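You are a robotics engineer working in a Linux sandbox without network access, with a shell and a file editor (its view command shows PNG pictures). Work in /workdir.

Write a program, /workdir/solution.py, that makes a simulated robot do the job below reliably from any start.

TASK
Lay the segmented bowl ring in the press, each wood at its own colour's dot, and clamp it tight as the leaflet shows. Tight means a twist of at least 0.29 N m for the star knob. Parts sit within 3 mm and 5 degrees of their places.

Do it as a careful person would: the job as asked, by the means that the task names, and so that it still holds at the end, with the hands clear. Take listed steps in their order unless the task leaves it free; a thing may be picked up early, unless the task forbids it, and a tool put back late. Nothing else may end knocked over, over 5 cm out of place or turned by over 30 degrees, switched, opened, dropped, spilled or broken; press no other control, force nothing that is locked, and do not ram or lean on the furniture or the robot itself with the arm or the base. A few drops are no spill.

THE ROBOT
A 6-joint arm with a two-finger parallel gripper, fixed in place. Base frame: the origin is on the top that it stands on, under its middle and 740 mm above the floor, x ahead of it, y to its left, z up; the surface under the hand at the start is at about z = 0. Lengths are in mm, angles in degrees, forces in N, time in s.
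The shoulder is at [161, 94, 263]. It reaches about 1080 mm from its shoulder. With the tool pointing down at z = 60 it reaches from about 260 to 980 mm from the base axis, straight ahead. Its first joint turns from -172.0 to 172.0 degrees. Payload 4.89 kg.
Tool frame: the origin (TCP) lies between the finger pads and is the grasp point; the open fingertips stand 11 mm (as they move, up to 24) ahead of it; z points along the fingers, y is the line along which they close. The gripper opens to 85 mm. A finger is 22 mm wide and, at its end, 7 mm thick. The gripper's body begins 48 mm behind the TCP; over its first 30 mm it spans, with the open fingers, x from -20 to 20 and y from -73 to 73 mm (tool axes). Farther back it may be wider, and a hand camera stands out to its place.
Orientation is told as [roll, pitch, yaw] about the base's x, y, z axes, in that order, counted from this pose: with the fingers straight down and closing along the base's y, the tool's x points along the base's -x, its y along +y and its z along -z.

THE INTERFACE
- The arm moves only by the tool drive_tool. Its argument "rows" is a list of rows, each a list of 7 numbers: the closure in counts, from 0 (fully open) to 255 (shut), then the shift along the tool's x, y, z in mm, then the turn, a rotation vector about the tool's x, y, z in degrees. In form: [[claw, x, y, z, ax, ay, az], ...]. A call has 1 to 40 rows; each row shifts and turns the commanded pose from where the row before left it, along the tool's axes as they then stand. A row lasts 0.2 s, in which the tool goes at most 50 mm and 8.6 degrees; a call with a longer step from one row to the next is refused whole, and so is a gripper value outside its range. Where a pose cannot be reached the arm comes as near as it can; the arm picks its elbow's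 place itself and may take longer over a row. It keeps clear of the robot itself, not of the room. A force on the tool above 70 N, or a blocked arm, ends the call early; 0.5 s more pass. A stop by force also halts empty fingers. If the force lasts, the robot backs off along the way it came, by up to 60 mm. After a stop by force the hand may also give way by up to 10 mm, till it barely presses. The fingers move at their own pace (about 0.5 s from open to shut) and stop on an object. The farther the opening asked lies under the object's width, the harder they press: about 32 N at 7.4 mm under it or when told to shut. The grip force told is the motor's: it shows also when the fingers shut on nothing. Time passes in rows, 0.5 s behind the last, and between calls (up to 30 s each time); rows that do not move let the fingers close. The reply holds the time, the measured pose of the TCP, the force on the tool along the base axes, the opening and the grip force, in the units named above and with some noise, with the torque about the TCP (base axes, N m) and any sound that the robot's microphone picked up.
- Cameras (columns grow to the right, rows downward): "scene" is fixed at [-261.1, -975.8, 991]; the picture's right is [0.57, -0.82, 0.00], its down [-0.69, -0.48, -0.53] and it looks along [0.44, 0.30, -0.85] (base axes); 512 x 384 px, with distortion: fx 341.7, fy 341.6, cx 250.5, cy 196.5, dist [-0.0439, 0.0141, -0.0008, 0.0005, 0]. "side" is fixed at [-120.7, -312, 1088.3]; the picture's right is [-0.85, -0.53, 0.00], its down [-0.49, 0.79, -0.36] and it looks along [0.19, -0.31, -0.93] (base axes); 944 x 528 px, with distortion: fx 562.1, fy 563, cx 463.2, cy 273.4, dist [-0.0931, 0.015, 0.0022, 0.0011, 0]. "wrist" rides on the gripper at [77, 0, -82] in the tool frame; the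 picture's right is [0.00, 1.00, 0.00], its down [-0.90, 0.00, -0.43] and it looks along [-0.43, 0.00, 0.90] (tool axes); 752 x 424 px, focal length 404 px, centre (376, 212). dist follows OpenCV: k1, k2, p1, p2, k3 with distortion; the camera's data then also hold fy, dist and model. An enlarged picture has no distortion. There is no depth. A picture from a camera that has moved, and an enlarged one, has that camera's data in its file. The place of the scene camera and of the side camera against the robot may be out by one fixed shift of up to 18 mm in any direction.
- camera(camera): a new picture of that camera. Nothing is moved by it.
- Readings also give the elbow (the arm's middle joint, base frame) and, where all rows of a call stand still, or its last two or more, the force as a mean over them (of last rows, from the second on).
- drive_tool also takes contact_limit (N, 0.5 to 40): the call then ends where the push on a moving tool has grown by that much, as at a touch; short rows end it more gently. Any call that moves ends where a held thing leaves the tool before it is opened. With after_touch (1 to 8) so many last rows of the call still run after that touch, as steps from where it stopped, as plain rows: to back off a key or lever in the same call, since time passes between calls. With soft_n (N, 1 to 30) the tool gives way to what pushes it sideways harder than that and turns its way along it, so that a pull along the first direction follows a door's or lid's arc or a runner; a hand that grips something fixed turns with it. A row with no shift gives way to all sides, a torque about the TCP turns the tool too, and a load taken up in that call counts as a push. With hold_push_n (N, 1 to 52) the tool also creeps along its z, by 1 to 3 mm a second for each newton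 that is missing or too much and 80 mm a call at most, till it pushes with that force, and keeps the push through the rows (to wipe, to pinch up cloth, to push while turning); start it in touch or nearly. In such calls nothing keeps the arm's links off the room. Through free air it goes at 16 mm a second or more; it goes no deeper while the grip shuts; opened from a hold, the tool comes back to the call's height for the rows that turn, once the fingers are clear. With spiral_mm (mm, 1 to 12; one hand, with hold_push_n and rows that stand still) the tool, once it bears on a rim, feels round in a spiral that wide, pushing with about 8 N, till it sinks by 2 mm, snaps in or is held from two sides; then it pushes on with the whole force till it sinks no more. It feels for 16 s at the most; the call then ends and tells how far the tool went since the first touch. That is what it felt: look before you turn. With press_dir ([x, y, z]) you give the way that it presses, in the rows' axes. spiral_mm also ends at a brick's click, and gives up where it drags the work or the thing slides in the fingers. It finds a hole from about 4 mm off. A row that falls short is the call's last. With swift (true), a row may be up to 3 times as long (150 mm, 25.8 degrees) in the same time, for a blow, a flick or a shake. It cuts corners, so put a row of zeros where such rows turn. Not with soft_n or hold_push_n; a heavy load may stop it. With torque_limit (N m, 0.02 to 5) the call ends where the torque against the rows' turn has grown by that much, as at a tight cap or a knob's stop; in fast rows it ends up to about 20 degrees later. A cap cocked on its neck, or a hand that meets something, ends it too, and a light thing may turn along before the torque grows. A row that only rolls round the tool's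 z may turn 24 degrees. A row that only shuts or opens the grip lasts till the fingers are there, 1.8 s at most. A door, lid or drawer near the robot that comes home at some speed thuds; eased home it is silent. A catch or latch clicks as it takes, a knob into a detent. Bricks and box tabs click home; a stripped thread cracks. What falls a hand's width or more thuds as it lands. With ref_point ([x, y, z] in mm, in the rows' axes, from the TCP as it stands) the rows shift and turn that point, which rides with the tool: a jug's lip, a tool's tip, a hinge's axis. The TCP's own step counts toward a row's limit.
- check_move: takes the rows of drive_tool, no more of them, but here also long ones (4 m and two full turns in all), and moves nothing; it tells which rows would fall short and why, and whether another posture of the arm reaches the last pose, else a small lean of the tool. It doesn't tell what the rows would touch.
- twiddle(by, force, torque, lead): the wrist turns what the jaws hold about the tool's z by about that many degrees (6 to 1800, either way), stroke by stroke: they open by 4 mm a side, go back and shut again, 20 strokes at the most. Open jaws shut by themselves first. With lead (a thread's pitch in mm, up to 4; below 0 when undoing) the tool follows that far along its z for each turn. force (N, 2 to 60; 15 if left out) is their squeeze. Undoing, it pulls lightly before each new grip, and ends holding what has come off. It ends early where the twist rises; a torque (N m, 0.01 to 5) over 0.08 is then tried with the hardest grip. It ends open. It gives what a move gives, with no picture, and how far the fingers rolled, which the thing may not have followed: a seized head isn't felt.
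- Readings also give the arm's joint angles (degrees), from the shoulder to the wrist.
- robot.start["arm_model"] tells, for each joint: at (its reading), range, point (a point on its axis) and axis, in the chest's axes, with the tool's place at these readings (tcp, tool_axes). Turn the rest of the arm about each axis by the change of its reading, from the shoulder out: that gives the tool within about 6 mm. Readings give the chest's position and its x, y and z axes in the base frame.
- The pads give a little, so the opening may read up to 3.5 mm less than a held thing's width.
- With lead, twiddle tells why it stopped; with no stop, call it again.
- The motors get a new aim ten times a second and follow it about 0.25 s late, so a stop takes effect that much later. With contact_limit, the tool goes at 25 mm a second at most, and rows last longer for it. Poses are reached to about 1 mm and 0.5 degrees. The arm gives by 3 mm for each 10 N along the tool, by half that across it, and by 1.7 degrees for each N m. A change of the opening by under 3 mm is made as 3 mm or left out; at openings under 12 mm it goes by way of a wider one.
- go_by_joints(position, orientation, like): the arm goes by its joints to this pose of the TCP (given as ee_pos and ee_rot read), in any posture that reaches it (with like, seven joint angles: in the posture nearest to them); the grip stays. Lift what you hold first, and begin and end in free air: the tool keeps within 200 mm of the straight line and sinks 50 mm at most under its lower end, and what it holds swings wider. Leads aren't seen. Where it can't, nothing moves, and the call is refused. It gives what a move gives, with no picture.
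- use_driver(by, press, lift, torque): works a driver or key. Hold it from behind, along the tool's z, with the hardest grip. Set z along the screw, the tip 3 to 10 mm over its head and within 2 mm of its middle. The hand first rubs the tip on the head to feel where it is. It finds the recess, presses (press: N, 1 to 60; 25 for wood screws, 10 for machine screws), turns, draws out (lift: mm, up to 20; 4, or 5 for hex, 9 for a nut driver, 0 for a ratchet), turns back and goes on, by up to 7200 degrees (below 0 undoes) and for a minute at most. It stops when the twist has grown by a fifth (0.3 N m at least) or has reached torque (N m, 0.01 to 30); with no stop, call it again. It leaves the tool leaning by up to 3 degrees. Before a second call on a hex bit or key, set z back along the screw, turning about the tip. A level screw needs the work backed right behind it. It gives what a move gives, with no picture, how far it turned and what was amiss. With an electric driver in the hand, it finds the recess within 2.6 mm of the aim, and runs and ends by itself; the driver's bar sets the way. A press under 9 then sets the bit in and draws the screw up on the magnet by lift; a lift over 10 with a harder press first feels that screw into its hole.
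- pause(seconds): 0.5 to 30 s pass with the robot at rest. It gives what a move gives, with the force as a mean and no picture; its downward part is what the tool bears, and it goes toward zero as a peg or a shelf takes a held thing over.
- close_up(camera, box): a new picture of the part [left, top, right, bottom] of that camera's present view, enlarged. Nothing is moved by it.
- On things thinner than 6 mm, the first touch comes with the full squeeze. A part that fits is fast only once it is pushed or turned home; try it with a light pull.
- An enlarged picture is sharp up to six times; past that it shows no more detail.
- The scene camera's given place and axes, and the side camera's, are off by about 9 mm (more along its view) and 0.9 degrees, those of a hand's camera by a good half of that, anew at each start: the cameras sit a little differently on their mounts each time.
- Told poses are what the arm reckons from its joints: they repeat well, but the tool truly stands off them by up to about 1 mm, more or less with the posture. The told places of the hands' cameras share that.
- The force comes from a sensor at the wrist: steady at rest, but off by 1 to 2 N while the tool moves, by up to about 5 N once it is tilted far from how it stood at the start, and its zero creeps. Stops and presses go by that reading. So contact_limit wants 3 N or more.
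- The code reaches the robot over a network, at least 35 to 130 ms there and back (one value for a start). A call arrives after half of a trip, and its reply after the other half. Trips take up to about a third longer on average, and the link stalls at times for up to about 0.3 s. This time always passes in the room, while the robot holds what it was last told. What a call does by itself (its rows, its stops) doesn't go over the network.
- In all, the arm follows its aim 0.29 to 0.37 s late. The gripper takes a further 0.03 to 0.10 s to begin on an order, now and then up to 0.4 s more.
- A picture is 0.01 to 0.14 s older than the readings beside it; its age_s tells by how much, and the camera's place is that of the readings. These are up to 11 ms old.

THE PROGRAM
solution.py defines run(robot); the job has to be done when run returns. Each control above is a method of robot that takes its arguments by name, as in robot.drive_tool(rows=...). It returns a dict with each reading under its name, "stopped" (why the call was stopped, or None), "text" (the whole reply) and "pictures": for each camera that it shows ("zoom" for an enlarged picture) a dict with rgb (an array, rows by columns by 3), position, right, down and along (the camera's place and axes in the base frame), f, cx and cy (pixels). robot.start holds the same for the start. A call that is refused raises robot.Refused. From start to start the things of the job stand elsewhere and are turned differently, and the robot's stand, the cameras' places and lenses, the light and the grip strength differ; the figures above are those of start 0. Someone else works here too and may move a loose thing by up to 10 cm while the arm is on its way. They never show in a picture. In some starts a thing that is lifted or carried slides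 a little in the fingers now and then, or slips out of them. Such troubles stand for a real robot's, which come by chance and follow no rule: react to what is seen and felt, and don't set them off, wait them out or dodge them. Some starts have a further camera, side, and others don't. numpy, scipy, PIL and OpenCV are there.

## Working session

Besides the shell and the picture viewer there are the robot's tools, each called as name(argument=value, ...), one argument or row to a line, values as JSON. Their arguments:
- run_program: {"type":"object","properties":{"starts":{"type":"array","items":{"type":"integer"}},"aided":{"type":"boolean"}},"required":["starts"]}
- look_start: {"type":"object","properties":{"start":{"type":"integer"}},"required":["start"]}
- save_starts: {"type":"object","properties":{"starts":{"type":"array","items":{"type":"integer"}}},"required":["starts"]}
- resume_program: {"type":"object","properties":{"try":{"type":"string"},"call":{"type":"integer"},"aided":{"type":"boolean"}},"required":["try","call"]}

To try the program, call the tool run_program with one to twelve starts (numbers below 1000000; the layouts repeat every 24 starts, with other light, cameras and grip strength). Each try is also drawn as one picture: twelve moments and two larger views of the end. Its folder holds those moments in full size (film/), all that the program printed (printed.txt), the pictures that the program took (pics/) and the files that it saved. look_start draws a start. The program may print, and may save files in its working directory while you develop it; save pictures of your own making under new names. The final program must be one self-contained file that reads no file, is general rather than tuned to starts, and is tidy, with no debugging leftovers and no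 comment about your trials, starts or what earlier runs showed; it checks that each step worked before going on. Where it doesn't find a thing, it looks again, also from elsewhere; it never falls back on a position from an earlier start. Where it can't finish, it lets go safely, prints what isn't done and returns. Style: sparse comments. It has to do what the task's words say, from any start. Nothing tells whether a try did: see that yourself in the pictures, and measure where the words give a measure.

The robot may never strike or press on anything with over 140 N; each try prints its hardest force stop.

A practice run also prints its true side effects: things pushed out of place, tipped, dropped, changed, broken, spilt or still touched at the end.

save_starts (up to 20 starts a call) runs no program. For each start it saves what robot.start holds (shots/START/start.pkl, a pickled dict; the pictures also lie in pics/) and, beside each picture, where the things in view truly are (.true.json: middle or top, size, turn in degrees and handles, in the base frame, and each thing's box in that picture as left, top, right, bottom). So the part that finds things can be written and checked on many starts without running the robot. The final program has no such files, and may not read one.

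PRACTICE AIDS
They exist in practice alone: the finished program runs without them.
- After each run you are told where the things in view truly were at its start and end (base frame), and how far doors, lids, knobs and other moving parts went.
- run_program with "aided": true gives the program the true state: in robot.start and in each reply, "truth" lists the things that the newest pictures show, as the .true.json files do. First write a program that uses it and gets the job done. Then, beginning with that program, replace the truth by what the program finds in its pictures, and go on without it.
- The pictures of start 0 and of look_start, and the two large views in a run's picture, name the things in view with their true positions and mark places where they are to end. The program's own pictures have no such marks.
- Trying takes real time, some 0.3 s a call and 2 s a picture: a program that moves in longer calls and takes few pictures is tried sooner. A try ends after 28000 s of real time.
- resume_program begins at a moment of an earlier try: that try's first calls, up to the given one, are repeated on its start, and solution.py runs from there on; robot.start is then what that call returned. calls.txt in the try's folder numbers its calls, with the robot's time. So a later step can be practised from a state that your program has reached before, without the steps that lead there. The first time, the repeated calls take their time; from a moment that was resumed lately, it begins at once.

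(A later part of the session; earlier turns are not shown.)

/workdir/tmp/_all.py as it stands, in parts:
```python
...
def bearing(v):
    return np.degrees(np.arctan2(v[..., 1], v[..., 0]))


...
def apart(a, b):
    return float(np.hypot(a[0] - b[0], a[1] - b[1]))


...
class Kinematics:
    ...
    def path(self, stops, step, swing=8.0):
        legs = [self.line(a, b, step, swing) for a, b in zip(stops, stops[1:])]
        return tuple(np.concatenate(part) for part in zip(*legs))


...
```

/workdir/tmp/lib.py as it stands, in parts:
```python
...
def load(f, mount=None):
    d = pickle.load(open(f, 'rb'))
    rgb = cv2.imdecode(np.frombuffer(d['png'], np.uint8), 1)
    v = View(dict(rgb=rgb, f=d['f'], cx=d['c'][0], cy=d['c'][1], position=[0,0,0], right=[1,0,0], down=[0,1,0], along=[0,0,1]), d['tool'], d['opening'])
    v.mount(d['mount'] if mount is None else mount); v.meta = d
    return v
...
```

run_program(
  starts=[200,201,202,203,204,205,206,207,208,209,210,211],
)

```text
start 200: the program ran to its end; ended at 613 s after 406 calls; force stops 0; side effects: none; picture: runs/032_start200/film.png
truly, at the start (base frame, mm): maple segment middle [253.0, -750.0, 11.0], turned 102.0 degrees; walnut segment middle [60.0, -706.0, 11.0], turned -121.0 degrees; maple segment middle [456.0, -753.0, 11.0], turned 3.0 degrees; padauk segment middle [433.0, -685.0, 11.0], turned 106.0 degrees; maple segment middle [320.0, -661.0, 11.0], turned -144.0 degrees; walnut segment middle [176.0, -887.0, 11.0], turned -111.0 degrees; maple segment middle [309.0, -775.0, 11.0], turned 5.0 degrees; padauk segment middle [100.0, -501.0, 11.0], turned -46.0 degrees; maple segment middle [126.0, -573.0, 11.0], turned 155.0 degrees; walnut segment middle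 [128.0, -808.0, 11.0], turned -134.0 degrees; maple segment middle [380.0, -753.0, 11.0], turned 29.0 degrees; padauk segment middle [440.0, -850.0, 11.0], turned -12.0 degrees; pressure disc middle [344.0, -187.0, 16.0], turned -172.0 degrees; steel collar middle [196.0, -285.0, 5.0], turned 78.0 degrees; star knob middle [90.0, -384.0, 12.0], turned -22.0 degrees
truly, at the end (base frame, mm): maple segment middle [301.0, -417.0, 29.0], turned 90.0 degrees; walnut segment middle [336.0, -553.0, 29.0], turned -60.0 degrees; maple segment middle [363.0, -526.0, 29.0], turned -30.0 degrees; padauk segment middle [264.0, -427.0, 29.0], turned 120.0 degrees; maple segment middle [237.0, -526.0, 29.0], turned -150.0 degrees; walnut segment middle [337.0, -427.0, 29.0], turned 60.0 degrees; maple segment middle [300.0, -563.0, 29.0], turned -90.0 degrees; padauk segment middle [373.0, -490.0, 29.0], turned 0.0 degrees; maple segment middle [237.0, -453.0, 29.0], turned 150.0 degrees; walnut segment middle [227.0, -490.0, 29.0], turned -180.0 degrees; maple segment middle [363.0, -454.0, 29.0], turned 30.0 degrees; padauk segment middle [264.0, -553.0, 29.0], turned -120.0 degrees; pressure disc middle [300.0, -491.0, 56.0], turned 158.0 degrees; steel collar middle [300.0, -490.0, 77.0], turned 79.0 degrees; star knob middle [300.0, -490.0, 94.0], turned -37.0 degrees; segment press leaflet middle [583.0, -451.0, 133.0], turned -91.0 degrees

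start 201: the program ran to its end; ended at 607 s after 402 calls; force stops 0; side effects: none; picture: runs/032_start201/film.png
truly, at the start (base frame, mm): maple segment middle [746.0, -435.0, 11.0], turned 69.0 degrees; walnut segment middle [654.0, -516.0, 11.0], turned -106.0 degrees; maple segment middle [850.0, -339.0, 11.0], turned 36.0 degrees; padauk segment middle [817.0, -277.0, 11.0], turned -160.0 degrees; maple segment middle [673.0, -412.0, 11.0], turned -125.0 degrees; walnut segment middle [761.0, -534.0, 11.0], turned 25.0 degrees; maple segment middle [792.0, -380.0, 11.0], turned -104.0 degrees; padauk segment middle [605.0, -447.0, 11.0], turned 34.0 degrees; maple segment middle [729.0, -337.0, 11.0], turned 44.0 degrees; walnut segment middle [935.0, -541.0, 11.0], turned 0.0 degrees; maple segment middle [951.0, -343.0, 11.0], turned 1.0 degrees; padauk segment middle [811.0, -506.0, 11.0], turned -139.0 degrees; pressure disc middle [488.0, 28.0, 16.0], turned 58.0 degrees; steel collar middle [642.0, -15.0, 5.0], turned -170.0 degrees; star knob middle [535.0, -404.0, 12.0], turned 169.0 degrees; green pencil middle [377.0, 215.0, 86.0], turned 135.0 degrees
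truly, at the end (base frame, mm): maple segment middle [577.0, -154.0, 29.0], turned 135.0 degrees; walnut segment middle [578.0, -257.0, 29.0], turned -135.0 degrees; maple segment middle [650.0, -135.0, 29.0], turned 74.0 degrees; padauk segment middle [559.0, -187.0, 29.0], turned 165.0 degrees; maple segment middle [610.0, -275.0, 29.0], turned -105.0 degrees; walnut segment middle [700.0, -224.0, 29.0], turned -15.0 degrees; maple segment middle [681.0, -257.0, 29.0], turned -45.0 degrees; padauk segment middle [682.0, -154.0, 29.0], turned 44.0 degrees; maple segment middle [700.0, -187.0, 29.0], turned 14.0 degrees; walnut segment middle [612.0, -134.0, 29.0], turned 104.0 degrees; maple segment middle [559.0, -224.0, 29.0], turned -165.0 degrees; padauk segment middle [648.0, -276.0, 29.0], turned -75.0 degrees; pressure disc middle [630.0, -206.0, 56.0], turned 29.0 degrees; steel collar middle [629.0, -205.0, 77.0], turned 160.0 degrees; star knob middle [629.0, -205.0, 94.0], turned 140.0 degrees; segment press leaflet middle [835.0, 0.0, 133.0], turned -45.0 degrees

start 202: the program ran to its end; ended at 631 s after 414 calls; force stops 0; side effects: none; picture: runs/032_start202/film.png
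truly, at the start (base frame, mm): maple segment middle [163.0, -621.0, 11.0], turned -130.0 degrees; walnut segment middle [195.0, -732.0, 11.0], turned 23.0 degrees; maple segment middle [436.0, -704.0, 11.0], turned 143.0 degrees; padauk segment middle [426.0, -630.0, 11.0], turned -31.0 degrees; maple segment middle [325.0, -618.0, 11.0], turned 14.0 degrees; walnut segment middle [257.0, -730.0, 11.0], turned -126.0 degrees; maple segment middle [356.0, -702.0, 11.0], turned 170.0 degrees; padauk segment middle [127.0, -470.0, 11.0], turned 133.0 degrees; maple segment middle [263.0, -664.0, 11.0], turned 25.0 degrees; walnut segment middle [138.0, -851.0, 11.0], turned 116.0 degrees; maple segment middle [389.0, -782.0, 11.0], turned 65.0 degrees; padauk segment middle [329.0, -853.0, 11.0], turned -170.0 degrees; pressure disc middle [344.0, -149.0, 16.0], turned -3.0 degrees; steel collar middle [180.0, -185.0, 5.0], turned -7.0 degrees; star knob middle [70.0, -362.0, 12.0], turned -33.0 degrees
truly, at the end (base frame, mm): maple segment middle [237.0, -476.0, 29.0], turned -150.0 degrees; walnut segment middle [337.0, -377.0, 29.0], turned 60.0 degrees; maple segment middle [301.0, -367.0, 29.0], turned 90.0 degrees; padauk segment middle [373.0, -441.0, 29.0], turned 0.0 degrees; maple segment middle [364.0, -404.0, 29.0], turned 30.0 degrees; walnut segment middle [337.0, -503.0, 29.0], turned -60.0 degrees; maple segment middle [237.0, -403.0, 29.0], turned 150.0 degrees; padauk segment middle [264.0, -377.0, 29.0], turned 120.0 degrees; maple segment middle [364.0, -477.0, 29.0], turned -30.0 degrees; walnut segment middle [227.0, -440.0, 29.0], turned 179.0 degrees; maple segment middle [301.0, -513.0, 29.0], turned -90.0 degrees; padauk segment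 middle [265.0, -504.0, 29.0], turned -119.0 degrees; pressure disc middle [300.0, -440.0, 56.0], turned -32.0 degrees; steel collar middle [300.0, -440.0, 77.0], turned -7.0 degrees; star knob middle [300.0, -440.0, 94.0], turned -36.0 degrees; segment press leaflet middle [584.0, -440.0, 133.0], turned -87.0 degrees

start 203: the program ran to its end; ended at 748 s after 463 calls; force stops 0; side effects: none; picture: runs/032_start203/film.png
truly, at the start (base frame, mm): maple segment middle [146.0, -704.0, 11.0], turned 163.0 degrees; walnut segment middle [27.0, -736.0, 11.0], turned -96.0 degrees; maple segment middle [368.0, -716.0, 11.0], turned 15.0 degrees; padauk segment middle [443.0, -682.0, 11.0], turned -121.0 degrees; maple segment middle [281.0, -723.0, 11.0], turned -18.0 degrees; walnut segment middle [282.0, -980.0, 11.0], turned -41.0 degrees; maple segment middle [336.0, -826.0, 11.0], turned 17.0 degrees; padauk segment middle [46.0, -647.0, 11.0], turned 10.0 degrees; maple segment middle [222.0, -703.0, 11.0], turned -5.0 degrees; walnut segment middle [219.0, -874.0, 11.0], turned 141.0 degrees; maple segment middle [489.0, -882.0, 11.0], turned -117.0 degrees; padauk segment middle [184.0, -794.0, 11.0], turned 13.0 degrees; pressure disc middle [303.0, -339.0, 16.0], turned -163.0 degrees; steel collar middle [56.0, -551.0, 5.0], turned -107.0 degrees; star knob middle [154.0, -246.0, 12.0], turned 79.0 degrees
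truly, at the end (base frame, mm): maple segment middle [187.0, -577.0, 29.0], turned -150.0 degrees; walnut segment middle [287.0, -603.0, 29.0], turned -60.0 degrees; maple segment middle [314.0, -577.0, 29.0], turned -30.0 degrees; padauk segment middle [214.0, -603.0, 29.0], turned -120.0 degrees; maple segment middle [251.0, -613.0, 29.0], turned -90.0 degrees; walnut segment middle [178.0, -541.0, 29.0], turned -180.0 degrees; maple segment middle [250.0, -467.0, 29.0], turned 90.0 degrees; padauk segment middle [214.0, -476.0, 29.0], turned 120.0 degrees; maple segment middle [313.0, -503.0, 29.0], turned 30.0 degrees; walnut segment middle [287.0, -477.0, 29.0], turned 60.0 degrees; maple segment middle [187.0, -505.0, 29.0], turned 150.0 degrees; padauk segment middle [323.0, -540.0, 29.0], turned 0.0 degrees; pressure disc middle [250.0, -540.0, 56.0], turned -159.0 degrees; steel collar middle [250.0, -540.0, 77.0], turned -76.0 degrees; star knob middle [250.0, -540.0, 94.0], turned 52.0 degrees; segment press leaflet middle [540.0, -432.0, 133.0], turned -91.0 degrees
maple: the part wasn't gripped
maple: the part slipped out

start 204: the program ran to its end; ended at 569 s after 370 calls; force stops 0; side effects: none; picture: runs/032_start204/film.png
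truly, at the start (base frame, mm): maple segment middle [280.0, -765.0, 11.0], turned 94.0 degrees; walnut segment middle [173.0, -692.0, 11.0], turned 141.0 degrees; maple segment middle [347.0, -754.0, 11.0], turned -86.0 degrees; padauk segment middle [427.0, -632.0, 11.0], turned 63.0 degrees; maple segment middle [349.0, -621.0, 11.0], turned 20.0 degrees; walnut segment middle [204.0, -819.0, 11.0], turned 156.0 degrees; maple segment middle [417.0, -712.0, 11.0], turned -37.0 degrees; padauk segment middle [83.0, -561.0, 11.0], turned 107.0 degrees; maple segment middle [131.0, -460.0, 11.0], turned -47.0 degrees; walnut segment middle [130.0, -866.0, 11.0], turned -51.0 degrees; maple segment middle [455.0, -820.0, 11.0], turned 69.0 degrees; padauk segment middle [328.0, -860.0, 11.0], turned -28.0 degrees; pressure disc middle [314.0, -156.0, 16.0], turned 3.0 degrees; steel collar middle [128.0, -303.0, 5.0], turned 12.0 degrees; star knob middle [223.0, -280.0, 12.0], turned -170.0 degrees; segment press leaflet middle [587.0, -457.0, 133.0], turned -90.0 degrees
truly, at the end (base frame, mm): maple segment middle [300.0, -367.0, 29.0], turned 90.0 degrees; walnut segment middle [227.0, -441.0, 29.0], turned 180.0 degrees; maple segment middle [301.0, -513.0, 29.0], turned -90.0 degrees; padauk segment middle [373.0, -439.0, 29.0], turned 0.0 degrees; maple segment middle [363.0, -403.0, 29.0], turned 30.0 degrees; walnut segment middle [336.0, -377.0, 29.0], turned 60.0 degrees; maple segment middle [364.0, -476.0, 29.0], turned -30.0 degrees; padauk segment middle [264.0, -377.0, 29.0], turned 120.0 degrees; maple segment middle [237.0, -477.0, 29.0], turned -150.0 degrees; walnut segment middle [337.0, -503.0, 29.0], turned -60.0 degrees; maple segment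 middle [237.0, -403.0, 29.0], turned 150.0 degrees; padauk segment middle [264.0, -504.0, 29.0], turned -120.0 degrees; pressure disc middle [300.0, -440.0, 56.0], turned -27.0 degrees; steel collar middle [300.0, -440.0, 77.0], turned 43.0 degrees; star knob middle [300.0, -440.0, 94.0], turned 169.0 degrees; segment press leaflet middle [587.0, -457.0, 133.0], turned -90.0 degrees

start 205: the program ran to its end; ended at 603 s after 409 calls; force stops 0; side effects: none; picture: runs/032_start205/film.png
truly, at the start (base frame, mm): maple segment middle [213.0, -714.0, 11.0], turned -113.0 degrees; walnut segment middle [188.0, -658.0, 11.0], turned -86.0 degrees; maple segment middle [340.0, -779.0, 11.0], turned -84.0 degrees; padauk segment middle [408.0, -643.0, 11.0], turned 26.0 degrees; maple segment middle [350.0, -609.0, 11.0], turned -30.0 degrees; walnut segment middle [210.0, -807.0, 11.0], turned 57.0 degrees; maple segment middle [374.0, -711.0, 11.0], turned -29.0 degrees; padauk segment middle [47.0, -635.0, 11.0], turned 26.0 degrees; maple segment middle [283.0, -650.0, 11.0], turned 152.0 degrees; walnut segment middle [82.0, -833.0, 11.0], turned -24.0 degrees; maple segment middle [544.0, -830.0, 11.0], turned 107.0 degrees; padauk segment middle [339.0, -847.0, 11.0], turned 175.0 degrees; pressure disc middle [409.0, -192.0, 16.0], turned 150.0 degrees; steel collar middle [114.0, -253.0, 5.0], turned 106.0 degrees; star knob middle [246.0, -117.0, 12.0], turned -20.0 degrees
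truly, at the end (base frame, mm): maple segment middle [237.0, -477.0, 29.0], turned -150.0 degrees; walnut segment middle [336.0, -503.0, 29.0], turned -60.0 degrees; maple segment middle [363.0, -403.0, 29.0], turned 30.0 degrees; padauk segment middle [373.0, -440.0, 29.0], turned 0.0 degrees; maple segment middle [364.0, -477.0, 29.0], turned -30.0 degrees; walnut segment middle [336.0, -377.0, 29.0], turned 60.0 degrees; maple segment middle [300.0, -513.0, 29.0], turned -90.0 degrees; padauk segment middle [264.0, -377.0, 29.0], turned 120.0 degrees; maple segment middle [237.0, -404.0, 29.0], turned 150.0 degrees; walnut segment middle [227.0, -440.0, 29.0], turned 180.0 degrees; maple segment middle [300.0, -367.0, 29.0], turned 90.0 degrees; padauk segment middle [264.0, -503.0, 29.0], turned -120.0 degrees; pressure disc middle [300.0, -440.0, 56.0], turned 120.0 degrees; steel collar middle [300.0, -440.0, 77.0], turned 136.0 degrees; star knob middle [300.0, -440.0, 94.0], turned -67.0 degrees; segment press leaflet middle [559.0, -548.0, 133.0], turned -94.0 degrees

start 206: the program ran to its end; ended at 689 s after 464 calls; force stops 0; side effects: none; picture: runs/032_start206/film.png
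truly, at the start (base frame, mm): maple segment middle [731.0, -454.0, 11.0], turned 22.0 degrees; walnut segment middle [759.0, -515.0, 11.0], turned -33.0 degrees; maple segment middle [929.0, -278.0, 11.0], turned -87.0 degrees; padauk segment middle [800.0, -313.0, 11.0], turned -30.0 degrees; maple segment middle [745.0, -356.0, 11.0], turned -80.0 degrees; walnut segment middle [868.0, -574.0, 11.0], turned 94.0 degrees; maple segment middle [877.0, -322.0, 11.0], turned 51.0 degrees; padauk segment middle [649.0, -489.0, 11.0], turned 154.0 degrees; maple segment middle [685.0, -401.0, 11.0], turned -90.0 degrees; walnut segment middle [807.0, -629.0, 11.0], turned 144.0 degrees; maple segment middle [883.0, -417.0, 11.0], turned 54.0 degrees; padauk segment middle [828.0, -475.0, 11.0], turned -124.0 degrees; pressure disc middle [331.0, -55.0, 16.0], turned 127.0 degrees; steel collar middle [464.0, -102.0, 5.0], turned -70.0 degrees; star knob middle [435.0, -335.0, 12.0], turned -75.0 degrees; segment press leaflet middle [722.0, 32.0, 133.0], turned -40.0 degrees
truly, at the end (base frame, mm): maple segment middle [665.0, -223.0, 29.0], turned 16.0 degrees; walnut segment middle [664.0, -260.0, 29.0], turned -14.0 degrees; maple segment middle [524.0, -261.0, 29.0], turned -164.0 degrees; padauk segment middle [645.0, -189.0, 29.0], turned 45.0 degrees; maple segment middle [645.0, -292.0, 29.0], turned -44.0 degrees; walnut segment middle [576.0, -170.0, 29.0], turned 105.0 degrees; maple segment middle [613.0, -169.0, 29.0], turned 75.0 degrees; padauk segment middle [523.0, -224.0, 29.0], turned 166.0 degrees; maple segment middle [576.0, -311.0, 29.0], turned -104.0 degrees; walnut segment middle [543.0, -293.0, 29.0], turned -134.0 degrees; maple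 segment middle [541.0, -191.0, 29.0], turned 135.0 degrees; padauk segment middle [613.0, -311.0, 29.0], turned -74.0 degrees; pressure disc middle [594.0, -240.0, 56.0], turned 127.0 degrees; steel collar middle [594.0, -240.0, 77.0], turned -70.0 degrees; star knob middle [594.0, -240.0, 94.0], turned -97.0 degrees; segment press leaflet middle [722.0, 32.0, 133.0], turned -40.0 degrees
padauk: the part slipped out
maple: the part slipped out
maple: the way was blocked

start 207: the program ran to its end; ended at 646 s after 424 calls; force stops 0; side effects: none; picture: runs/032_start207/film.png
truly, at the start (base frame, mm): maple segment middle [221.0, -739.0, 11.0], turned 5.0 degrees; walnut segment middle [-5.0, -676.0, 11.0], turned -102.0 degrees; maple segment middle [418.0, -829.0, 11.0], turned -17.0 degrees; padauk segment middle [410.0, -726.0, 11.0], turned 19.0 degrees; maple segment middle [334.0, -717.0, 11.0], turned -130.0 degrees; walnut segment middle [327.0, -866.0, 11.0], turned 16.0 degrees; maple segment middle [337.0, -796.0, 11.0], turned 170.0 degrees; padauk segment middle [109.0, -718.0, 11.0], turned -52.0 degrees; maple segment middle [276.0, -732.0, 11.0], turned 12.0 degrees; walnut segment middle [217.0, -946.0, 11.0], turned -88.0 degrees; maple segment middle [486.0, -918.0, 11.0], turned -60.0 degrees; padauk segment middle [290.0, -949.0, 11.0], turned 60.0 degrees; pressure disc middle [457.0, -210.0, 16.0], turned -69.0 degrees; steel collar middle [411.0, -370.0, 5.0], turned 14.0 degrees; star knob middle [81.0, -405.0, 12.0], turned -71.0 degrees
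truly, at the end (base frame, mm): maple segment middle [300.0, -467.0, 29.0], turned 90.0 degrees; walnut segment middle [336.0, -603.0, 29.0], turned -60.0 degrees; maple segment middle [363.0, -577.0, 29.0], turned -30.0 degrees; padauk segment middle [373.0, -540.0, 29.0], turned 0.0 degrees; maple segment middle [300.0, -613.0, 29.0], turned -90.0 degrees; walnut segment middle [336.0, -476.0, 29.0], turned 60.0 degrees; maple segment middle [236.0, -504.0, 29.0], turned 150.0 degrees; padauk segment middle [264.0, -603.0, 29.0], turned -120.0 degrees; maple segment middle [363.0, -503.0, 29.0], turned 30.0 degrees; walnut segment middle [227.0, -540.0, 29.0], turned -180.0 degrees; maple segment middle [237.0, -576.0, 29.0], turned -150.0 degrees; padauk segment middle [263.0, -478.0, 29.0], turned 120.0 degrees; pressure disc middle [300.0, -541.0, 56.0], turned -99.0 degrees; steel collar middle [300.0, -539.0, 77.0], turned -16.0 degrees; star knob middle [300.0, -540.0, 94.0], turned -68.0 degrees; segment press leaflet middle [578.0, -598.0, 133.0], turned -85.0 degrees
padauk: the part wasn't gripped

start 208: the program ran to its end; ended at 668 s after 452 calls; force stops 0; side effects: none; picture: runs/032_start208/film.png
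truly, at the start (base frame, mm): maple segment middle [203.0, -832.0, 11.0], turned 23.0 degrees; walnut segment middle [105.0, -743.0, 11.0], turned -65.0 degrees; maple segment middle [340.0, -878.0, 11.0], turned 22.0 degrees; padauk segment middle [392.0, -762.0, 11.0], turned -18.0 degrees; maple segment middle [275.0, -767.0, 11.0], turned -19.0 degrees; walnut segment middle [212.0, -983.0, 11.0], turned 171.0 degrees; maple segment middle [282.0, -846.0, 11.0], turned 8.0 degrees; padauk segment middle [34.0, -637.0, 11.0], turned 163.0 degrees; maple segment middle [169.0, -765.0, 11.0], turned 90.0 degrees; walnut segment middle [90.0, -870.0, 11.0], turned -136.0 degrees; maple segment middle [460.0, -853.0, 11.0], turned 109.0 degrees; padauk segment middle [371.0, -944.0, 11.0], turned 11.0 degrees; pressure disc middle [341.0, -331.0, 16.0], turned 175.0 degrees; steel collar middle [216.0, -380.0, 5.0], turned 25.0 degrees; star knob middle [108.0, -417.0, 12.0], turned 159.0 degrees
truly, at the end (base frame, mm): maple segment middle [250.0, -662.0, 29.0], turned -90.0 degrees; walnut segment middle [287.0, -653.0, 29.0], turned -60.0 degrees; maple segment middle [187.0, -553.0, 29.0], turned 150.0 degrees; padauk segment middle [323.0, -590.0, 29.0], turned 0.0 degrees; maple segment middle [313.0, -626.0, 29.0], turned -30.0 degrees; walnut segment middle [286.0, -527.0, 29.0], turned 60.0 degrees; maple segment middle [313.0, -554.0, 29.0], turned 30.0 degrees; padauk segment middle [214.0, -653.0, 29.0], turned -120.0 degrees; maple segment middle [250.0, -517.0, 29.0], turned 90.0 degrees; walnut segment middle [177.0, -590.0, 29.0], turned -180.0 degrees; maple segment middle [187.0, -626.0, 29.0], turned -150.0 degrees; padauk segment middle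 [214.0, -527.0, 29.0], turned 120.0 degrees; pressure disc middle [250.0, -590.0, 56.0], turned 145.0 degrees; steel collar middle [250.0, -590.0, 77.0], turned 32.0 degrees; star knob middle [250.0, -590.0, 94.0], turned 140.0 degrees; segment press leaflet middle [548.0, -584.0, 133.0], turned -89.0 degrees
collar: the part wasn't gripped

start 209: the program ran to its end; ended at 604 s after 410 calls; force stops 0; side effects: none; picture: runs/032_start209/film.png
truly, at the start (base frame, mm): maple segment middle [132.0, -578.0, 11.0], turned 108.0 degrees; walnut segment middle [153.0, -675.0, 11.0], turned -114.0 degrees; maple segment middle [413.0, -700.0, 11.0], turned 7.0 degrees; padauk segment middle [416.0, -615.0, 11.0], turned 0.0 degrees; maple segment middle [333.0, -627.0, 11.0], turned -13.0 degrees; walnut segment middle [212.0, -787.0, 11.0], turned -151.0 degrees; maple segment middle [295.0, -737.0, 11.0], turned 8.0 degrees; padauk segment middle [195.0, -606.0, 11.0], turned -24.0 degrees; maple segment middle [285.0, -630.0, 11.0], turned 5.0 degrees; walnut segment middle [110.0, -749.0, 11.0], turned -104.0 degrees; maple segment middle [398.0, -818.0, 11.0], turned -13.0 degrees; padauk segment middle [293.0, -805.0, 11.0], turned 0.0 degrees; pressure disc middle [411.0, -186.0, 16.0], turned 82.0 degrees; steel collar middle [120.0, -277.0, 5.0], turned 89.0 degrees; star knob middle [210.0, -96.0, 12.0], turned -5.0 degrees; green pencil middle [419.0, 35.0, 86.0], turned 90.0 degrees
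truly, at the end (base frame, mm): maple segment middle [237.0, -404.0, 29.0], turned 150.0 degrees; walnut segment middle [337.0, -503.0, 29.0], turned -60.0 degrees; maple segment middle [363.0, -476.0, 29.0], turned -29.0 degrees; padauk segment middle [373.0, -439.0, 29.0], turned 0.0 degrees; maple segment middle [237.0, -477.0, 29.0], turned -149.0 degrees; walnut segment middle [335.0, -377.0, 29.0], turned 60.0 degrees; maple segment middle [363.0, -403.0, 29.0], turned 30.0 degrees; padauk segment middle [264.0, -504.0, 29.0], turned -119.0 degrees; maple segment middle [299.0, -367.0, 29.0], turned 90.0 degrees; walnut segment middle [227.0, -441.0, 29.0], turned -180.0 degrees; maple segment middle [301.0, -513.0, 29.0], turned -89.0 degrees; padauk segment middle [263.0, -378.0, 29.0], turned 120.0 degrees; pressure disc middle [300.0, -440.0, 56.0], turned 52.0 degrees; steel collar middle [300.0, -441.0, 77.0], turned 119.0 degrees; star knob middle [300.0, -440.0, 94.0], turned -78.0 degrees; segment press leaflet middle [558.0, -528.0, 133.0], turned -87.0 degrees

start 210: the program ran to its end; ended at 767 s after 498 calls; force stops 0; side effects: none; picture: runs/032_start210/film.png
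truly, at the start (base frame, mm): maple segment middle [265.0, -765.0, 11.0], turned 63.0 degrees; walnut segment middle [191.0, -740.0, 11.0], turned 0.0 degrees; maple segment middle [438.0, -750.0, 11.0], turned -116.0 degrees; padauk segment middle [431.0, -661.0, 11.0], turned -88.0 degrees; maple segment middle [319.0, -644.0, 11.0], turned 103.0 degrees; walnut segment middle [390.0, -859.0, 11.0], turned -147.0 degrees; maple segment middle [361.0, -724.0, 11.0], turned -175.0 degrees; padauk segment middle [219.0, -658.0, 11.0], turned -176.0 degrees; maple segment middle [377.0, -654.0, 11.0], turned 1.0 degrees; walnut segment middle [39.0, -789.0, 11.0], turned 161.0 degrees; maple segment middle [541.0, -790.0, 11.0], turned -132.0 degrees; padauk segment middle [325.0, -957.0, 11.0], turned -38.0 degrees; pressure disc middle [334.0, -211.0, 16.0], turned -155.0 degrees; steel collar middle [92.0, -348.0, 5.0], turned 121.0 degrees; star knob middle [103.0, -532.0, 12.0], turned -171.0 degrees
truly, at the end (base frame, mm): maple segment middle [299.0, -417.0, 29.0], turned 90.0 degrees; walnut segment middle [336.0, -553.0, 29.0], turned -60.0 degrees; maple segment middle [300.0, -563.0, 29.0], turned -90.0 degrees; padauk segment middle [373.0, -491.0, 29.0], turned 0.0 degrees; maple segment middle [237.0, -454.0, 29.0], turned 150.0 degrees; walnut segment middle [337.0, -427.0, 29.0], turned 60.0 degrees; maple segment middle [237.0, -527.0, 29.0], turned -150.0 degrees; padauk segment middle [264.0, -553.0, 29.0], turned -120.0 degrees; maple segment middle [363.0, -527.0, 29.0], turned -30.0 degrees; walnut segment middle [228.0, -490.0, 29.0], turned -180.0 degrees; maple segment middle [363.0, -454.0, 29.0], turned 30.0 degrees; padauk segment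 middle [263.0, -427.0, 29.0], turned 120.0 degrees; pressure disc middle [300.0, -490.0, 56.0], turned 171.0 degrees; steel collar middle [300.0, -490.0, 77.0], turned 152.0 degrees; star knob middle [300.0, -490.0, 94.0], turned 167.0 degrees; segment press leaflet middle [584.0, -530.0, 133.0], turned -90.0 degrees
padauk: the part slipped out
padauk: the part slipped out
disc: the part wasn't gripped

start 211: the program ran to its end; ended at 694 s after 473 calls; force stops 0; side effects: none; picture: runs/032_start211/film.png
truly, at the start (base frame, mm): maple segment middle [85.0, -849.0, 11.0], turned -49.0 degrees; walnut segment middle [50.0, -701.0, 11.0], turned 73.0 degrees; maple segment middle [396.0, -812.0, 11.0], turned 70.0 degrees; padauk segment middle [367.0, -746.0, 11.0], turned 67.0 degrees; maple segment middle [291.0, -759.0, 11.0], turned 142.0 degrees; walnut segment middle [264.0, -989.0, 11.0], turned -172.0 degrees; maple segment middle [292.0, -867.0, 11.0], turned -8.0 degrees; padauk segment middle [83.0, -651.0, 11.0], turned 84.0 degrees; maple segment middle [194.0, -737.0, 11.0], turned 72.0 degrees; walnut segment middle [-1.0, -849.0, 11.0], turned -91.0 degrees; maple segment middle [469.0, -897.0, 11.0], turned -113.0 degrees; padauk segment middle [217.0, -814.0, 11.0], turned -46.0 degrees; pressure disc middle [279.0, -309.0, 16.0], turned -163.0 degrees; steel collar middle [104.0, -486.0, 5.0], turned 39.0 degrees; star knob middle [26.0, -442.0, 12.0], turned 10.0 degrees
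truly, at the end (base frame, mm): maple segment middle [252.0, -663.0, 29.0], turned -89.0 degrees; walnut segment middle [177.0, -589.0, 29.0], turned 180.0 degrees; maple segment middle [314.0, -553.0, 29.0], turned 30.0 degrees; padauk segment middle [323.0, -590.0, 29.0], turned 1.0 degrees; maple segment middle [187.0, -553.0, 29.0], turned 150.0 degrees; walnut segment middle [287.0, -526.0, 29.0], turned 60.0 degrees; maple segment middle [314.0, -626.0, 29.0], turned -29.0 degrees; padauk segment middle [214.0, -526.0, 29.0], turned 120.0 degrees; maple segment middle [250.0, -517.0, 29.0], turned 90.0 degrees; walnut segment middle [288.0, -653.0, 29.0], turned -59.0 degrees; maple segment middle [186.0, -626.0, 29.0], turned -150.0 degrees; padauk segment middle [216.0, -654.0, 29.0], turned -119.0 degrees; pressure disc middle [250.0, -590.0, 56.0], turned -163.0 degrees; steel collar middle [250.0, -590.0, 77.0], turned 69.0 degrees; star knob middle [250.0, -590.0, 94.0], turned -3.0 degrees; segment press leaflet middle [548.0, -550.0, 133.0], turned -91.0 degrees
padauk: the part wasn't gripped
```

```bash
cd /workdir; ls runs/032_start211 runs/032_start211/pics | head -30; cat runs/032_start211/printed.txt | head; grep -c . runs/032_start211/calls.txt; sed -n 100,125p runs/032_start211/calls.txt | cut -c1-220; grep -h "ring" runs/031_start115/log.txt | tail -12
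```

```text
runs/032_start211:
calls.txt
film
film.png
pics
printed.txt
solution.py

runs/032_start211/pics:
000_scene.json
000_scene.png
000_side.json
000_side.png
000_wrist.json
000_wrist.png
006_wrist.json
006_wrist.png
009_wrist.json
009_wrist.png
013_wrist.json
013_wrist.png
016_wrist.json
016_wrist.png
020_wrist.json
020_wrist.png
023_wrist.json
023_wrist.png
027_wrist.json
027_wrist.png
031_wrist.json
padauk: the part wasn't gripped
473
100 160.5 s drive_tool
101 160.9 s check_move
102 164.6 s drive_tool
103 164.6 s camera
104 166.6 s drive_tool
105 167.7 s drive_tool
106 168.8 s drive_tool
107 169.9 s drive_tool
108 173.8 s drive_tool
109 174.8 s drive_tool
110 174.9 s camera
111 176.2 s drive_tool
112 176.3 s check_move
113 179.4 s drive_tool
114 179.5 s camera
115 180.8 s drive_tool
116 181.8 s drive_tool
117 182.9 s drive_tool
118 184.0 s drive_tool
119 185.7 s drive_tool
120 186.9 s drive_tool
121 188.4 s drive_tool
122 189.5 s drive_tool
123 190.7 s drive_tool
124 190.9 s check_move
125 194.2 s drive_tool
[352 535s]    ring padauk 0.65 [-0.1 -0.1  0.1]
[352 535s]    ring padauk 0.74 [-1.  -1.  -0.8]
[352 535s]    ring padauk 0.62 [ 0.4 -0.3  0.1]
[352 535s]    ring walnut 0.62 [0.  0.2 0.2]
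[352 535s]    ring walnut 0.62 [ 0.5  0.7 -1.9]
[352 535s]    ring walnut 0.55 [-0.5 -0.1  0.5]
[352 535s]    ring maple 0.57 [-1.1 -0.1  0.9]
[352 535s]    ring maple 0.57 [-0.1 -1.1  0.1]
[352 535s]    ring maple 0.65 [-0.1 -1.2  0.7]
[352 535s]    ring maple 0.65 [ 1.  -0.1 -0.6]
[352 535s]    ring maple 0.65 [-0.9  0.1 -0.1]
[352 535s]    ring maple 0.64 [-0.7  0.4 -0.5]
```

View /workdir/runs/032_start211/film.png

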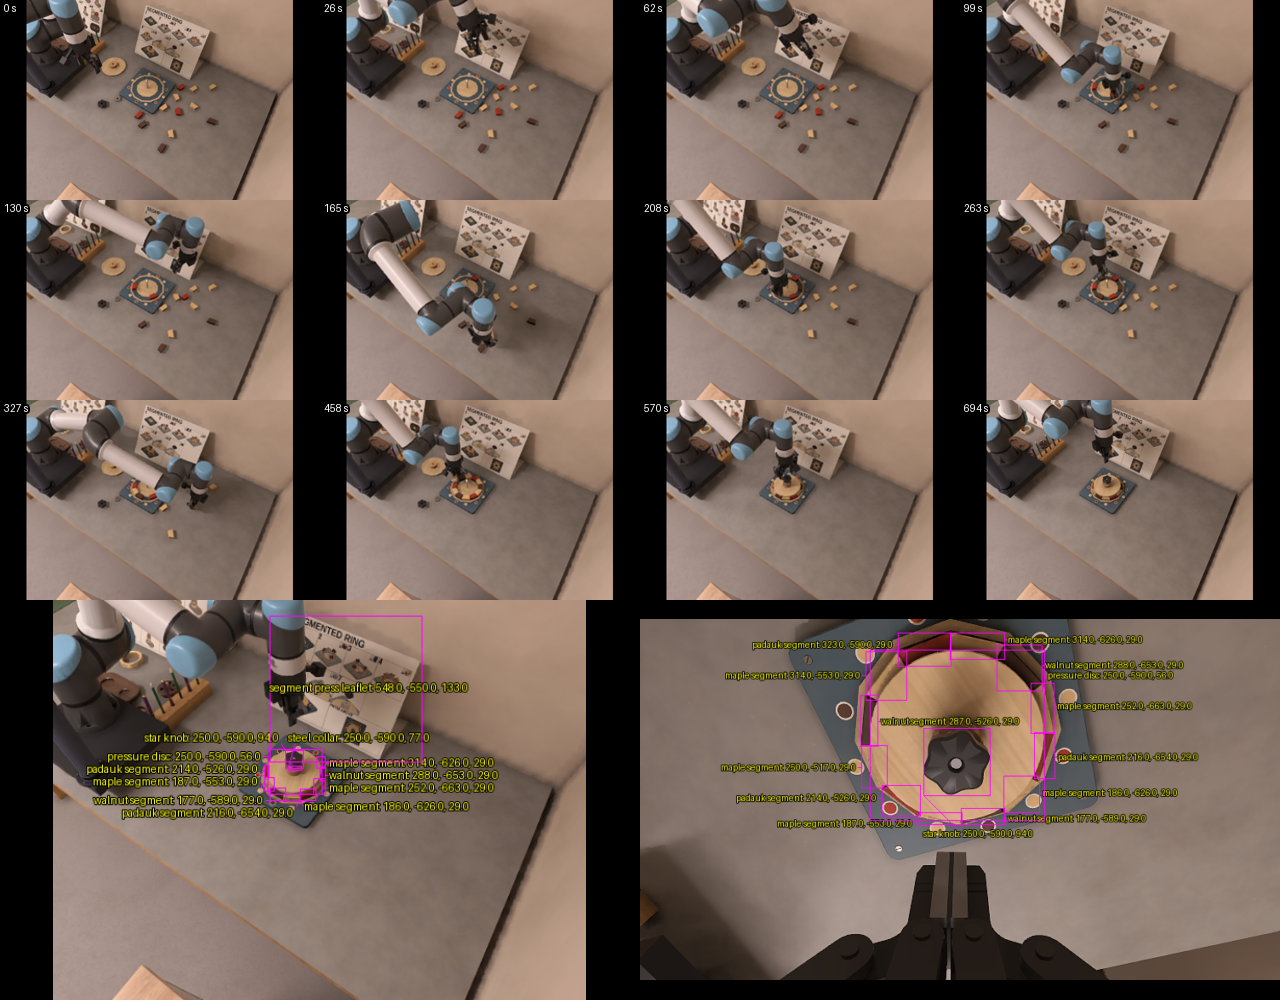

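```bash
cd /workdir/tmp; cat > t44.py <<'E'
from lib import *
import os
out=[]
for d in sorted(glob.glob('/workdir/runs/0[23][0-9]_start*')):
    fs=sorted(glob.glob(d+'/v_*.pkl'))
    if not fs or not os.path.exists(d+'/known.pkl'): continue
    kn=pickle.load(open(d+'/known.pkl','rb'))
    if not isinstance(kn,dict) or not kn.get('press'): continue
    c,yaw=kn['press']['centre'],kn['press']['yaw']
    for f in fs[::-1]:
        m=pickle.load(open(f,'rb'))
        if 'check_ring' in m['tag'] and m['truth'] and len(m['placed'])==12:
            segs=[t for t in m['truth'] if 'segment' in t['name'] and 'leaflet' not in t['name']]
            P=np.array([t['centre'] for t in segs]); 
            if len(P)<12: continue
            if abs(yaw-round(yaw/90)*90)<2: y0=0; c0=np.array([round(c[0]/50)*50,round((c[1]+40)/50)*50-40,0.])
            else: y0=45; c0=P.mean(0)
            a=bearing(P-c0); t=np.radians((a-y0+15)%30-15)*72.75; r=np.linalg.norm((P-c0)[:,:2],axis=1)-72.75
            out.append((np.hypot(t,r).max(),os.path.basename(d),t.round(1)[np.argsort(a)],r.round(1).max(), os.path.basename(f)))
            break
out.sort(key=lambda o:-o[0])
print(len(out), np.percentile([o[0] for o in out],[50,75,90,95]))
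for o in out[:14]: print(f'{o[0]:.1f}',*o[1:])
print(segs[0])
E
python t44.py
```

```text
41 [1.25 1.91 2.01 2.65]
3.0 030_start115 [ 1.1  0.3  0.   0.  -0.5 -1.  -1.7 -1.9 -3.   0.5  0.3  0. ] 1.2 v_056.pkl
2.8 029_start113 [ 0.5  0.3  0.   2.8  1.7  2.   1.4  0.8  0.  -0.3 -0.5  0. ] 0.8 v_074.pkl
2.7 029_start110 [ 1.3  1.1  0.   0.3  0.6  0.5  0.8  0.4 -0.2 -1.1 -1.3  2.5] 1.0 v_087.pkl
2.1 030_start116 [ 0.7  0.5  0.6  0.2  0.1  1.1  0.2 -0.5 -0.1 -0.9  2.1  0.8] 1.0 v_063.pkl
2.0 028_start102 [2.  1.9 1.7 1.  1.9 1.7 1.  0.5 1.7 2.  1.9 1.7] 0.3 v_049.pkl
2.0 028_start98 [ 0.5 -0.5  0.  -0.8 -1.4 -2.   1.1  0.8  0.  -0.8 -0.5  0. ] 0.8 v_054.pkl
2.0 028_start99 [ 1.   1.9  1.7  2.   1.4  0.8  0.  -0.8 -0.5  0.  -0.3  0.3] 0.8 v_056.pkl
2.0 030_start112 [-0.3  1.7  2.   1.4  0.8  0.  -0.3 -0.5 -1.  -1.7 -1.9 -2. ] 0.8 v_059.pkl
1.9 028_start95 [ 1.   0.5  0.3  0.  -0.8 -0.5  0.  -0.3 -0.5 -1.   1.9  0.8] 0.7 v_056.pkl
1.9 031_start130 [ 1.   0.5  0.3  0.   0.5 -0.  -1.  -0.8 -1.9 -1.   1.9  1.7] 1.2 v_047.pkl
1.9 029_start111 [ 1.   0.5  0.3  1.   0.5  0.8  0.  -0.8 -1.9  0.   0.5  0.3] 0.7 v_085.pkl
1.9 031_start145 [ 0.5  0.3  1.   1.9  1.7  1.   0.  -0.5  0.  -0.3  0.3  0. ] 1.2 v_051.pkl
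1.8 025_start81 [-0.  -0.4 -0.4 -1.3 -0.9  0.1  0.2 -1.  -1.7 -1.6 -0.5 -0. ] 1.2 v_049.pkl
1.7 030_start124 [1.  0.5 0.3 1.  0.5 0.3 1.  0.5 0.3 0.  0.5 1.7] 0.3 v_050.pkl
{'name': 'maple segment', 'centre': [300.0, -467.0, 29.0], 'size': [24.0, 45.0, 22.0], 'yaw': 90.0, 'tilt': 0, 'foot_top_z': [18.0, 40.0]}
```

```bash
cd /workdir/tmp; cat > t45.py <<'E'
from lib import *
import os
d='/workdir/runs/'+sys.argv[1]
kn=pickle.load(open(d+'/known.pkl','rb')); c,yaw=kn['press']['centre'],kn['press']['yaw']
c0=np.array([round(c[0]/50)*50,round((c[1]+40)/50)*50-40,0.]); print(c,yaw,c0)
last=None
for f in sorted(glob.glob(d+'/v_*.pkl')):
    m=pickle.load(open(f,'rb'))
    if not m['truth']: continue
    row={}
    for t in m['truth']:
        p=np.array(t['centre'])
        if 'segment' in t['name'] and 'leaflet' not in t['name'] and abs(p[2]-29)<1.5 and apart(p,c0)<80:
            a=bearing(p-c0); row[int(round(a/30))%12]=np.radians((a+15)%30-15)*72.75
    s=' '.join(f'{row[k]:4.1f}' if k in row else '   .' for k in range(12))
    if row and s!=last: print(os.path.basename(f),m['call'],m['tag'][:22].ljust(22),s)
    last=s if row else last
E
python t45.py 030_start115 | cut -c1-130
```

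```text
[ 249.91 -589.05   -0.24] 0.1836027163346244 [ 250. -590.    0.]
v_016.pkl 58 approach_step_work      1.0    .    .    .    .    .    .    .    .    .    .    .
v_022.pkl 89 approach_step_work      1.0    .    .    . -0.8    .    .    .    .    .    .    .
v_025.pkl 107 approach_step_work      1.0    .    .    . -0.8    .    .    .  0.3    .    .    .
v_028.pkl 128 approach_step_work      1.0    . -0.5    . -0.8    .    .    .  0.3    .    .    .
v_031.pkl 148 approach_step_work      1.0    . -0.5    . -0.8    .    .    .  0.3    .  0.5    .
v_035.pkl 179 approach_step_work      1.0    . -0.5    . -0.8    .  0.0    .  0.3    .  0.5    .
v_038.pkl 199 approach_step_work      1.0    . -0.5    . -0.8    .  0.0    .  0.3    .  0.5  0.3
v_041.pkl 218 approach_step_work      1.0    . -0.5    . -0.8  0.3  0.0    .  0.3    .  0.5  0.3
v_044.pkl 238 approach_step_work      1.0    . -0.5    . -0.8  0.3  0.0    . -1.1 -1.0  0.5  0.3
v_047.pkl 259 approach_step_work      0.0 -0.3 -0.5    . -0.8  0.3  0.0    . -1.1 -1.0  0.5  0.3
v_051.pkl 289 approach_step_work      0.0 -0.3 -0.5    . -0.8  0.3  0.0  1.1  0.3  0.0  0.5  0.3
v_055.pkl 326 look_at_<genexpr>_look -1.0 -1.7 -1.9 -3.0  0.5  0.3  0.0  1.1  0.3  0.0  0.0 -0.5
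v_060.pkl 350 approach_step_work     -1.0 -1.7 -1.9 -2.0  0.5  0.3  0.0  1.1  0.3  0.0  0.0 -0.5
```

```bash
cd /workdir; awk -F'[][ ]' '$2>=286 && $2<=330' runs/030_start115/log.txt | cut -c1-210; cd tmp; for r in 029_start113 029_start110 028_start102 030_start112; do python t45.py $r | cut -c1-130 | tail -8; done
```

```text
[286 431s] insert -> None 
[289 436s] look 51 approach_step_work
[289 436s] notice -> [maple[ 193.6 -736.2   11. ] y73 s0.58] 
[289 436s] approach maple -> Hold(maple[ 193.6 -736.2   11. ] y73 s0.58 tcp[ 197.1 -724.7   29.7] lean0 w44/60 direct=False) true-est [ 0.4 -0.8  0. ] yaw -1 tilt 0
[291 441s] feel [ 197.1 -724.7   29.7] -> None at [ 197.3 -724.1   28.7] F[ 0.1 -0.1  0.2]
[293 444s] pick -> None width 43.5
[296 449s] feel [ 196.  -757.9   22.7] 6.0 -> stopped at [ 196.4 -758.2   28.8] F[ 0.5 -0.1  1.1]
[297 450s] feel [ 196.4 -758.2   22.7] 6.0 -> stopped at [ 196.5 -758.1   28.8] F[0.  0.4 1. ]
[299 452s] set_down -> None 
[302 455s] look 52 approach_step_work
[302 455s] notice -> [maple[ 189.9 -768.4   11. ] y60 s0.64] 
[302 455s] approach maple -> Hold(maple[ 189.9 -768.4   11. ] y60 s0.64 tcp[ 189.9 -768.4   31.8] lean0 w24/40 direct=True) true-est [ 0.1 -1.6  0. ] yaw 0 tilt 0
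[304 461s] feel [ 189.9 -768.4   31.8] -> None at [ 189.3 -769.    31.5] F[0.2 0.  0.1]
[306 462s] look 53 sight_held_pick_step
[306 462s]    fit sight_held 0.47 shift [-0.9 -0.  -0.3] turn [0. 0. 0.] true-est [-0.2 -0.4 -0.3] yaw 0 tilt 0
[306 462s]    fit sight_held 0.48 shift [-1.  0. -0.] turn [ 0.  -0.3  0. ] true-est [-0.4 -0.3 -0. ] yaw 0 tilt 0
[307 463s] pick -> None width 23.9
[310 467s] look 54 sight_held_check_hold_insert
[310 467s]    fit sight_held 0.55 shift [-0.9 -0.   1.1] turn [0. 0. 0.] true-est [-0.6 -0.8 -0.2] yaw -0 tilt 1
[310 467s]    fit sight_held 0.38 shift [ 0.8 -0.  12. ] turn [0.  5.2 0. ] true-est [ 1.1 -0.8 10.7] yaw -0 tilt 1
[312 470s] feel [ 249.6 -508.4   57.7] 6.0 -> None at [ 249.8 -508.5   57.1] F[ 0.2 -0.3  0.1]
[313 471s] feel [ 249.6 -516.4   57.7] 12.0 -> None at [ 249.9 -516.7   57.7] F[-0.1  0.3 -0.4]
[314 473s] feel [ 249.6 -516.4   46.7] 6.0 -> stopped at [ 249.8 -516.6   51.5] F[0.2 0.2 0.7]
[315 474s] feel [ 249.8 -516.6   46.7] 6.0 -> stopped at [ 249.8 -516.6   51.5] F[0.  0.  1.3]
[316 491s] wiggle 12 3 -> None at [ 251.6 -516.2   51.2]
[316 491s] seat 49.70203652908812 10 -> 1.497963470911884 at [ 251.6 -516.2   51.2]
[321 498s] feel [ 249.7 -516.3   58.7] 10.0 -> stopped at [ 249.9 -516.7   63.6] F[ 0.2 -0.2  1.1]
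[322 500s] feel [ 249.9 -516.7   58.7] 10.0 -> stopped at [ 249.9 -516.7   63.6] F[ 0.1 -0.1  0.8]
[323 501s] tamp [ 249.7 -516.3   40. ] -> True 
[323 501s] insert -> None 
[326 505s] look 55 look_at_<genexpr>_look_round_check_ring
[329 511s] look 56 look_at_<genexpr>_look_round_check_ring
[329 511s]    ring padauk 0.63 [ 0.8 -1.4 -0.4]
[329 511s]    ring padauk 0.68 [-0.6 -0.3  0.1]
[329 511s]    ring padauk 0.73 [-0.3 -1.3 -0.8]
[329 511s]    ring walnut 0.63 [ 2.3  0.  -2.5]
[329 511s]    ring walnut 0.55 [-0.2 -0.6  0.4]
[329 511s]    ring walnut 0.62 [ 0.7 -0.2  1. ]
[329 511s]    ring maple 0.58 [ 0.2 -1.4  0. ]
[329 511s]    ring maple 0.56 [-0.7 -0.4  0.6]
[329 511s]    ring maple 0.65 [ 0.5 -1.4  0.4]
[329 511s]    ring maple 0.62 [ 1.9 -1.3 -0.3]
[329 511s]    ring maple 0.66 [-0.8 -0.3 -0.3]
[329 511s]    ring maple 0.69 [ 1.8  0.7 -0.3]
v_043.pkl 238 look_at_<genexpr>_look -2.0    .  1.7    . -0.3    .  0.0    .  0.3    .  0.5    .
v_049.pkl 276 look_at_<genexpr>_look -2.0    .  2.6    . -0.3    .  0.0    .  0.3    .  0.5    .
v_055.pkl 324 approach_step_work     -2.0 -0.8  2.6    . -0.3    .  0.0    .  0.3    .  0.5    .
v_058.pkl 342 approach_step_work      0.0  0.0  2.6    . -0.3    .  0.0    .  0.3    .  0.5  0.3
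v_061.pkl 362 approach_step_work      0.0  0.0  2.6    . -0.3 -0.5  0.0    .  0.3    .  0.5  0.3
v_067.pkl 404 approach_step_work      2.0  1.4  2.6    . -0.3 -0.5  0.0    . -1.9  0.0  2.8  1.7
v_070.pkl 423 approach_step_work      2.0  1.4  0.8  0.0 -0.3 -0.5  0.0    . -1.9  0.0  2.8  1.7
v_073.pkl 441 look_at_<genexpr>_look  2.0  1.4  0.8  0.0 -0.3 -0.5  0.0  0.5  0.3  0.0  2.8  1.7
v_044.pkl 255 sight_held_check_hold_ -18.6    . -13.8    . -14.1    . -17.8 15.7 13.5 13.2    .    .
v_045.pkl 272 approach_step_work     -18.6    . -13.8    . -14.1    . -17.8 13.8 11.3 11.2 16.1    .
v_048.pkl 292 approach_step_work        . -17.4 -13.8    . -14.1    . -17.8 13.8 11.3 11.2 15.3 17.4
v_051.pkl 309 approach_step_work        . -17.4 -13.8 -12.4 -13.1    . -17.8 13.8 11.3 11.2 15.3 17.4
v_054.pkl 324 look_at_<genexpr>_look    . -17.4 -13.8 -12.4 -13.1 18.5    . 15.1 12.6 12.2 15.3 17.4
v_063.pkl 381 look_at_<genexpr>_look    . -17.4 -13.8 -12.4 -13.1 18.5    . 16.4 13.5 12.2 15.3 17.4
v_075.pkl 449 approach_step_work        . -17.4 -13.8 -12.4 -13.1 18.2 17.6 17.0 14.4 14.2 15.3 17.4
v_079.pkl 485 look_at_<genexpr>_look    . -17.4 -15.3 -14.4 -15.0 -16.4 -14.9 17.0 14.4 14.2 15.3 17.4
v_025.pkl 120 approach_step_work      2.0    .    .    .  0.5    .  2.0    .  2.6    .  1.9    .
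v_029.pkl 150 approach_step_work      2.0    .  1.7    .  0.5    .  2.0    .  2.6    .  1.9    .
v_032.pkl 169 approach_step_work      2.0    .  1.7    .  0.5    .  2.0  1.9  2.6    .  1.9    .
v_035.pkl 186 approach_step_work      1.0  0.5  1.7    .  0.5    .  2.0  1.9  2.6    .  1.9    .
v_038.pkl 203 approach_step_work      1.0  0.5  1.7    .  0.5    .  2.0  1.9  2.6    .  1.9  1.7
v_041.pkl 225 approach_step_work      1.0  0.5  1.7    .  0.5  1.7  2.0  1.9  2.6    .  1.9  1.7
v_044.pkl 242 approach_step_work      1.0  0.5  1.7  2.0  1.9  1.7  2.0  1.9  2.6    .  1.9  1.7
v_048.pkl 273 look_at_<genexpr>_look  1.0  0.5  1.7  2.0  1.9  1.7  2.0  1.9  1.7  1.0  1.9  1.7
v_028.pkl 142 approach_step_work     -1.0    .    .    . -0.8    .  0.0    . -1.1    . -0.3    .
v_032.pkl 172 approach_step_work     -1.0    . -0.5    . -0.8    .  0.0    . -1.1    . -0.3    .
v_038.pkl 203 approach_step_work      0.0    . -0.5    . -0.8    .  0.0    . -1.1    . -0.3 -0.5
v_041.pkl 221 approach_step_work      0.0    . -0.5    . -0.8 -1.1  0.0    . -1.1    . -0.3 -0.5
v_044.pkl 238 approach_step_work      0.0 -0.3 -0.5    . -0.8 -1.1  0.0    . -1.1    . -0.3 -0.5
v_047.pkl 255 approach_step_work      0.0 -0.3 -0.5    . -0.8 -1.1  0.0    . -1.1  0.0 -0.3 -0.5
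v_051.pkl 285 approach_step_work      0.0 -0.3 -0.5 -1.0 -0.8 -1.1  0.0    . -1.1  0.0 -0.3 -0.5
v_058.pkl 342 look_at_<genexpr>_look  0.0 -0.3 -0.5 -1.0 -1.7 -1.9 -2.0 -0.3  1.7  2.0  1.4  0.8
```

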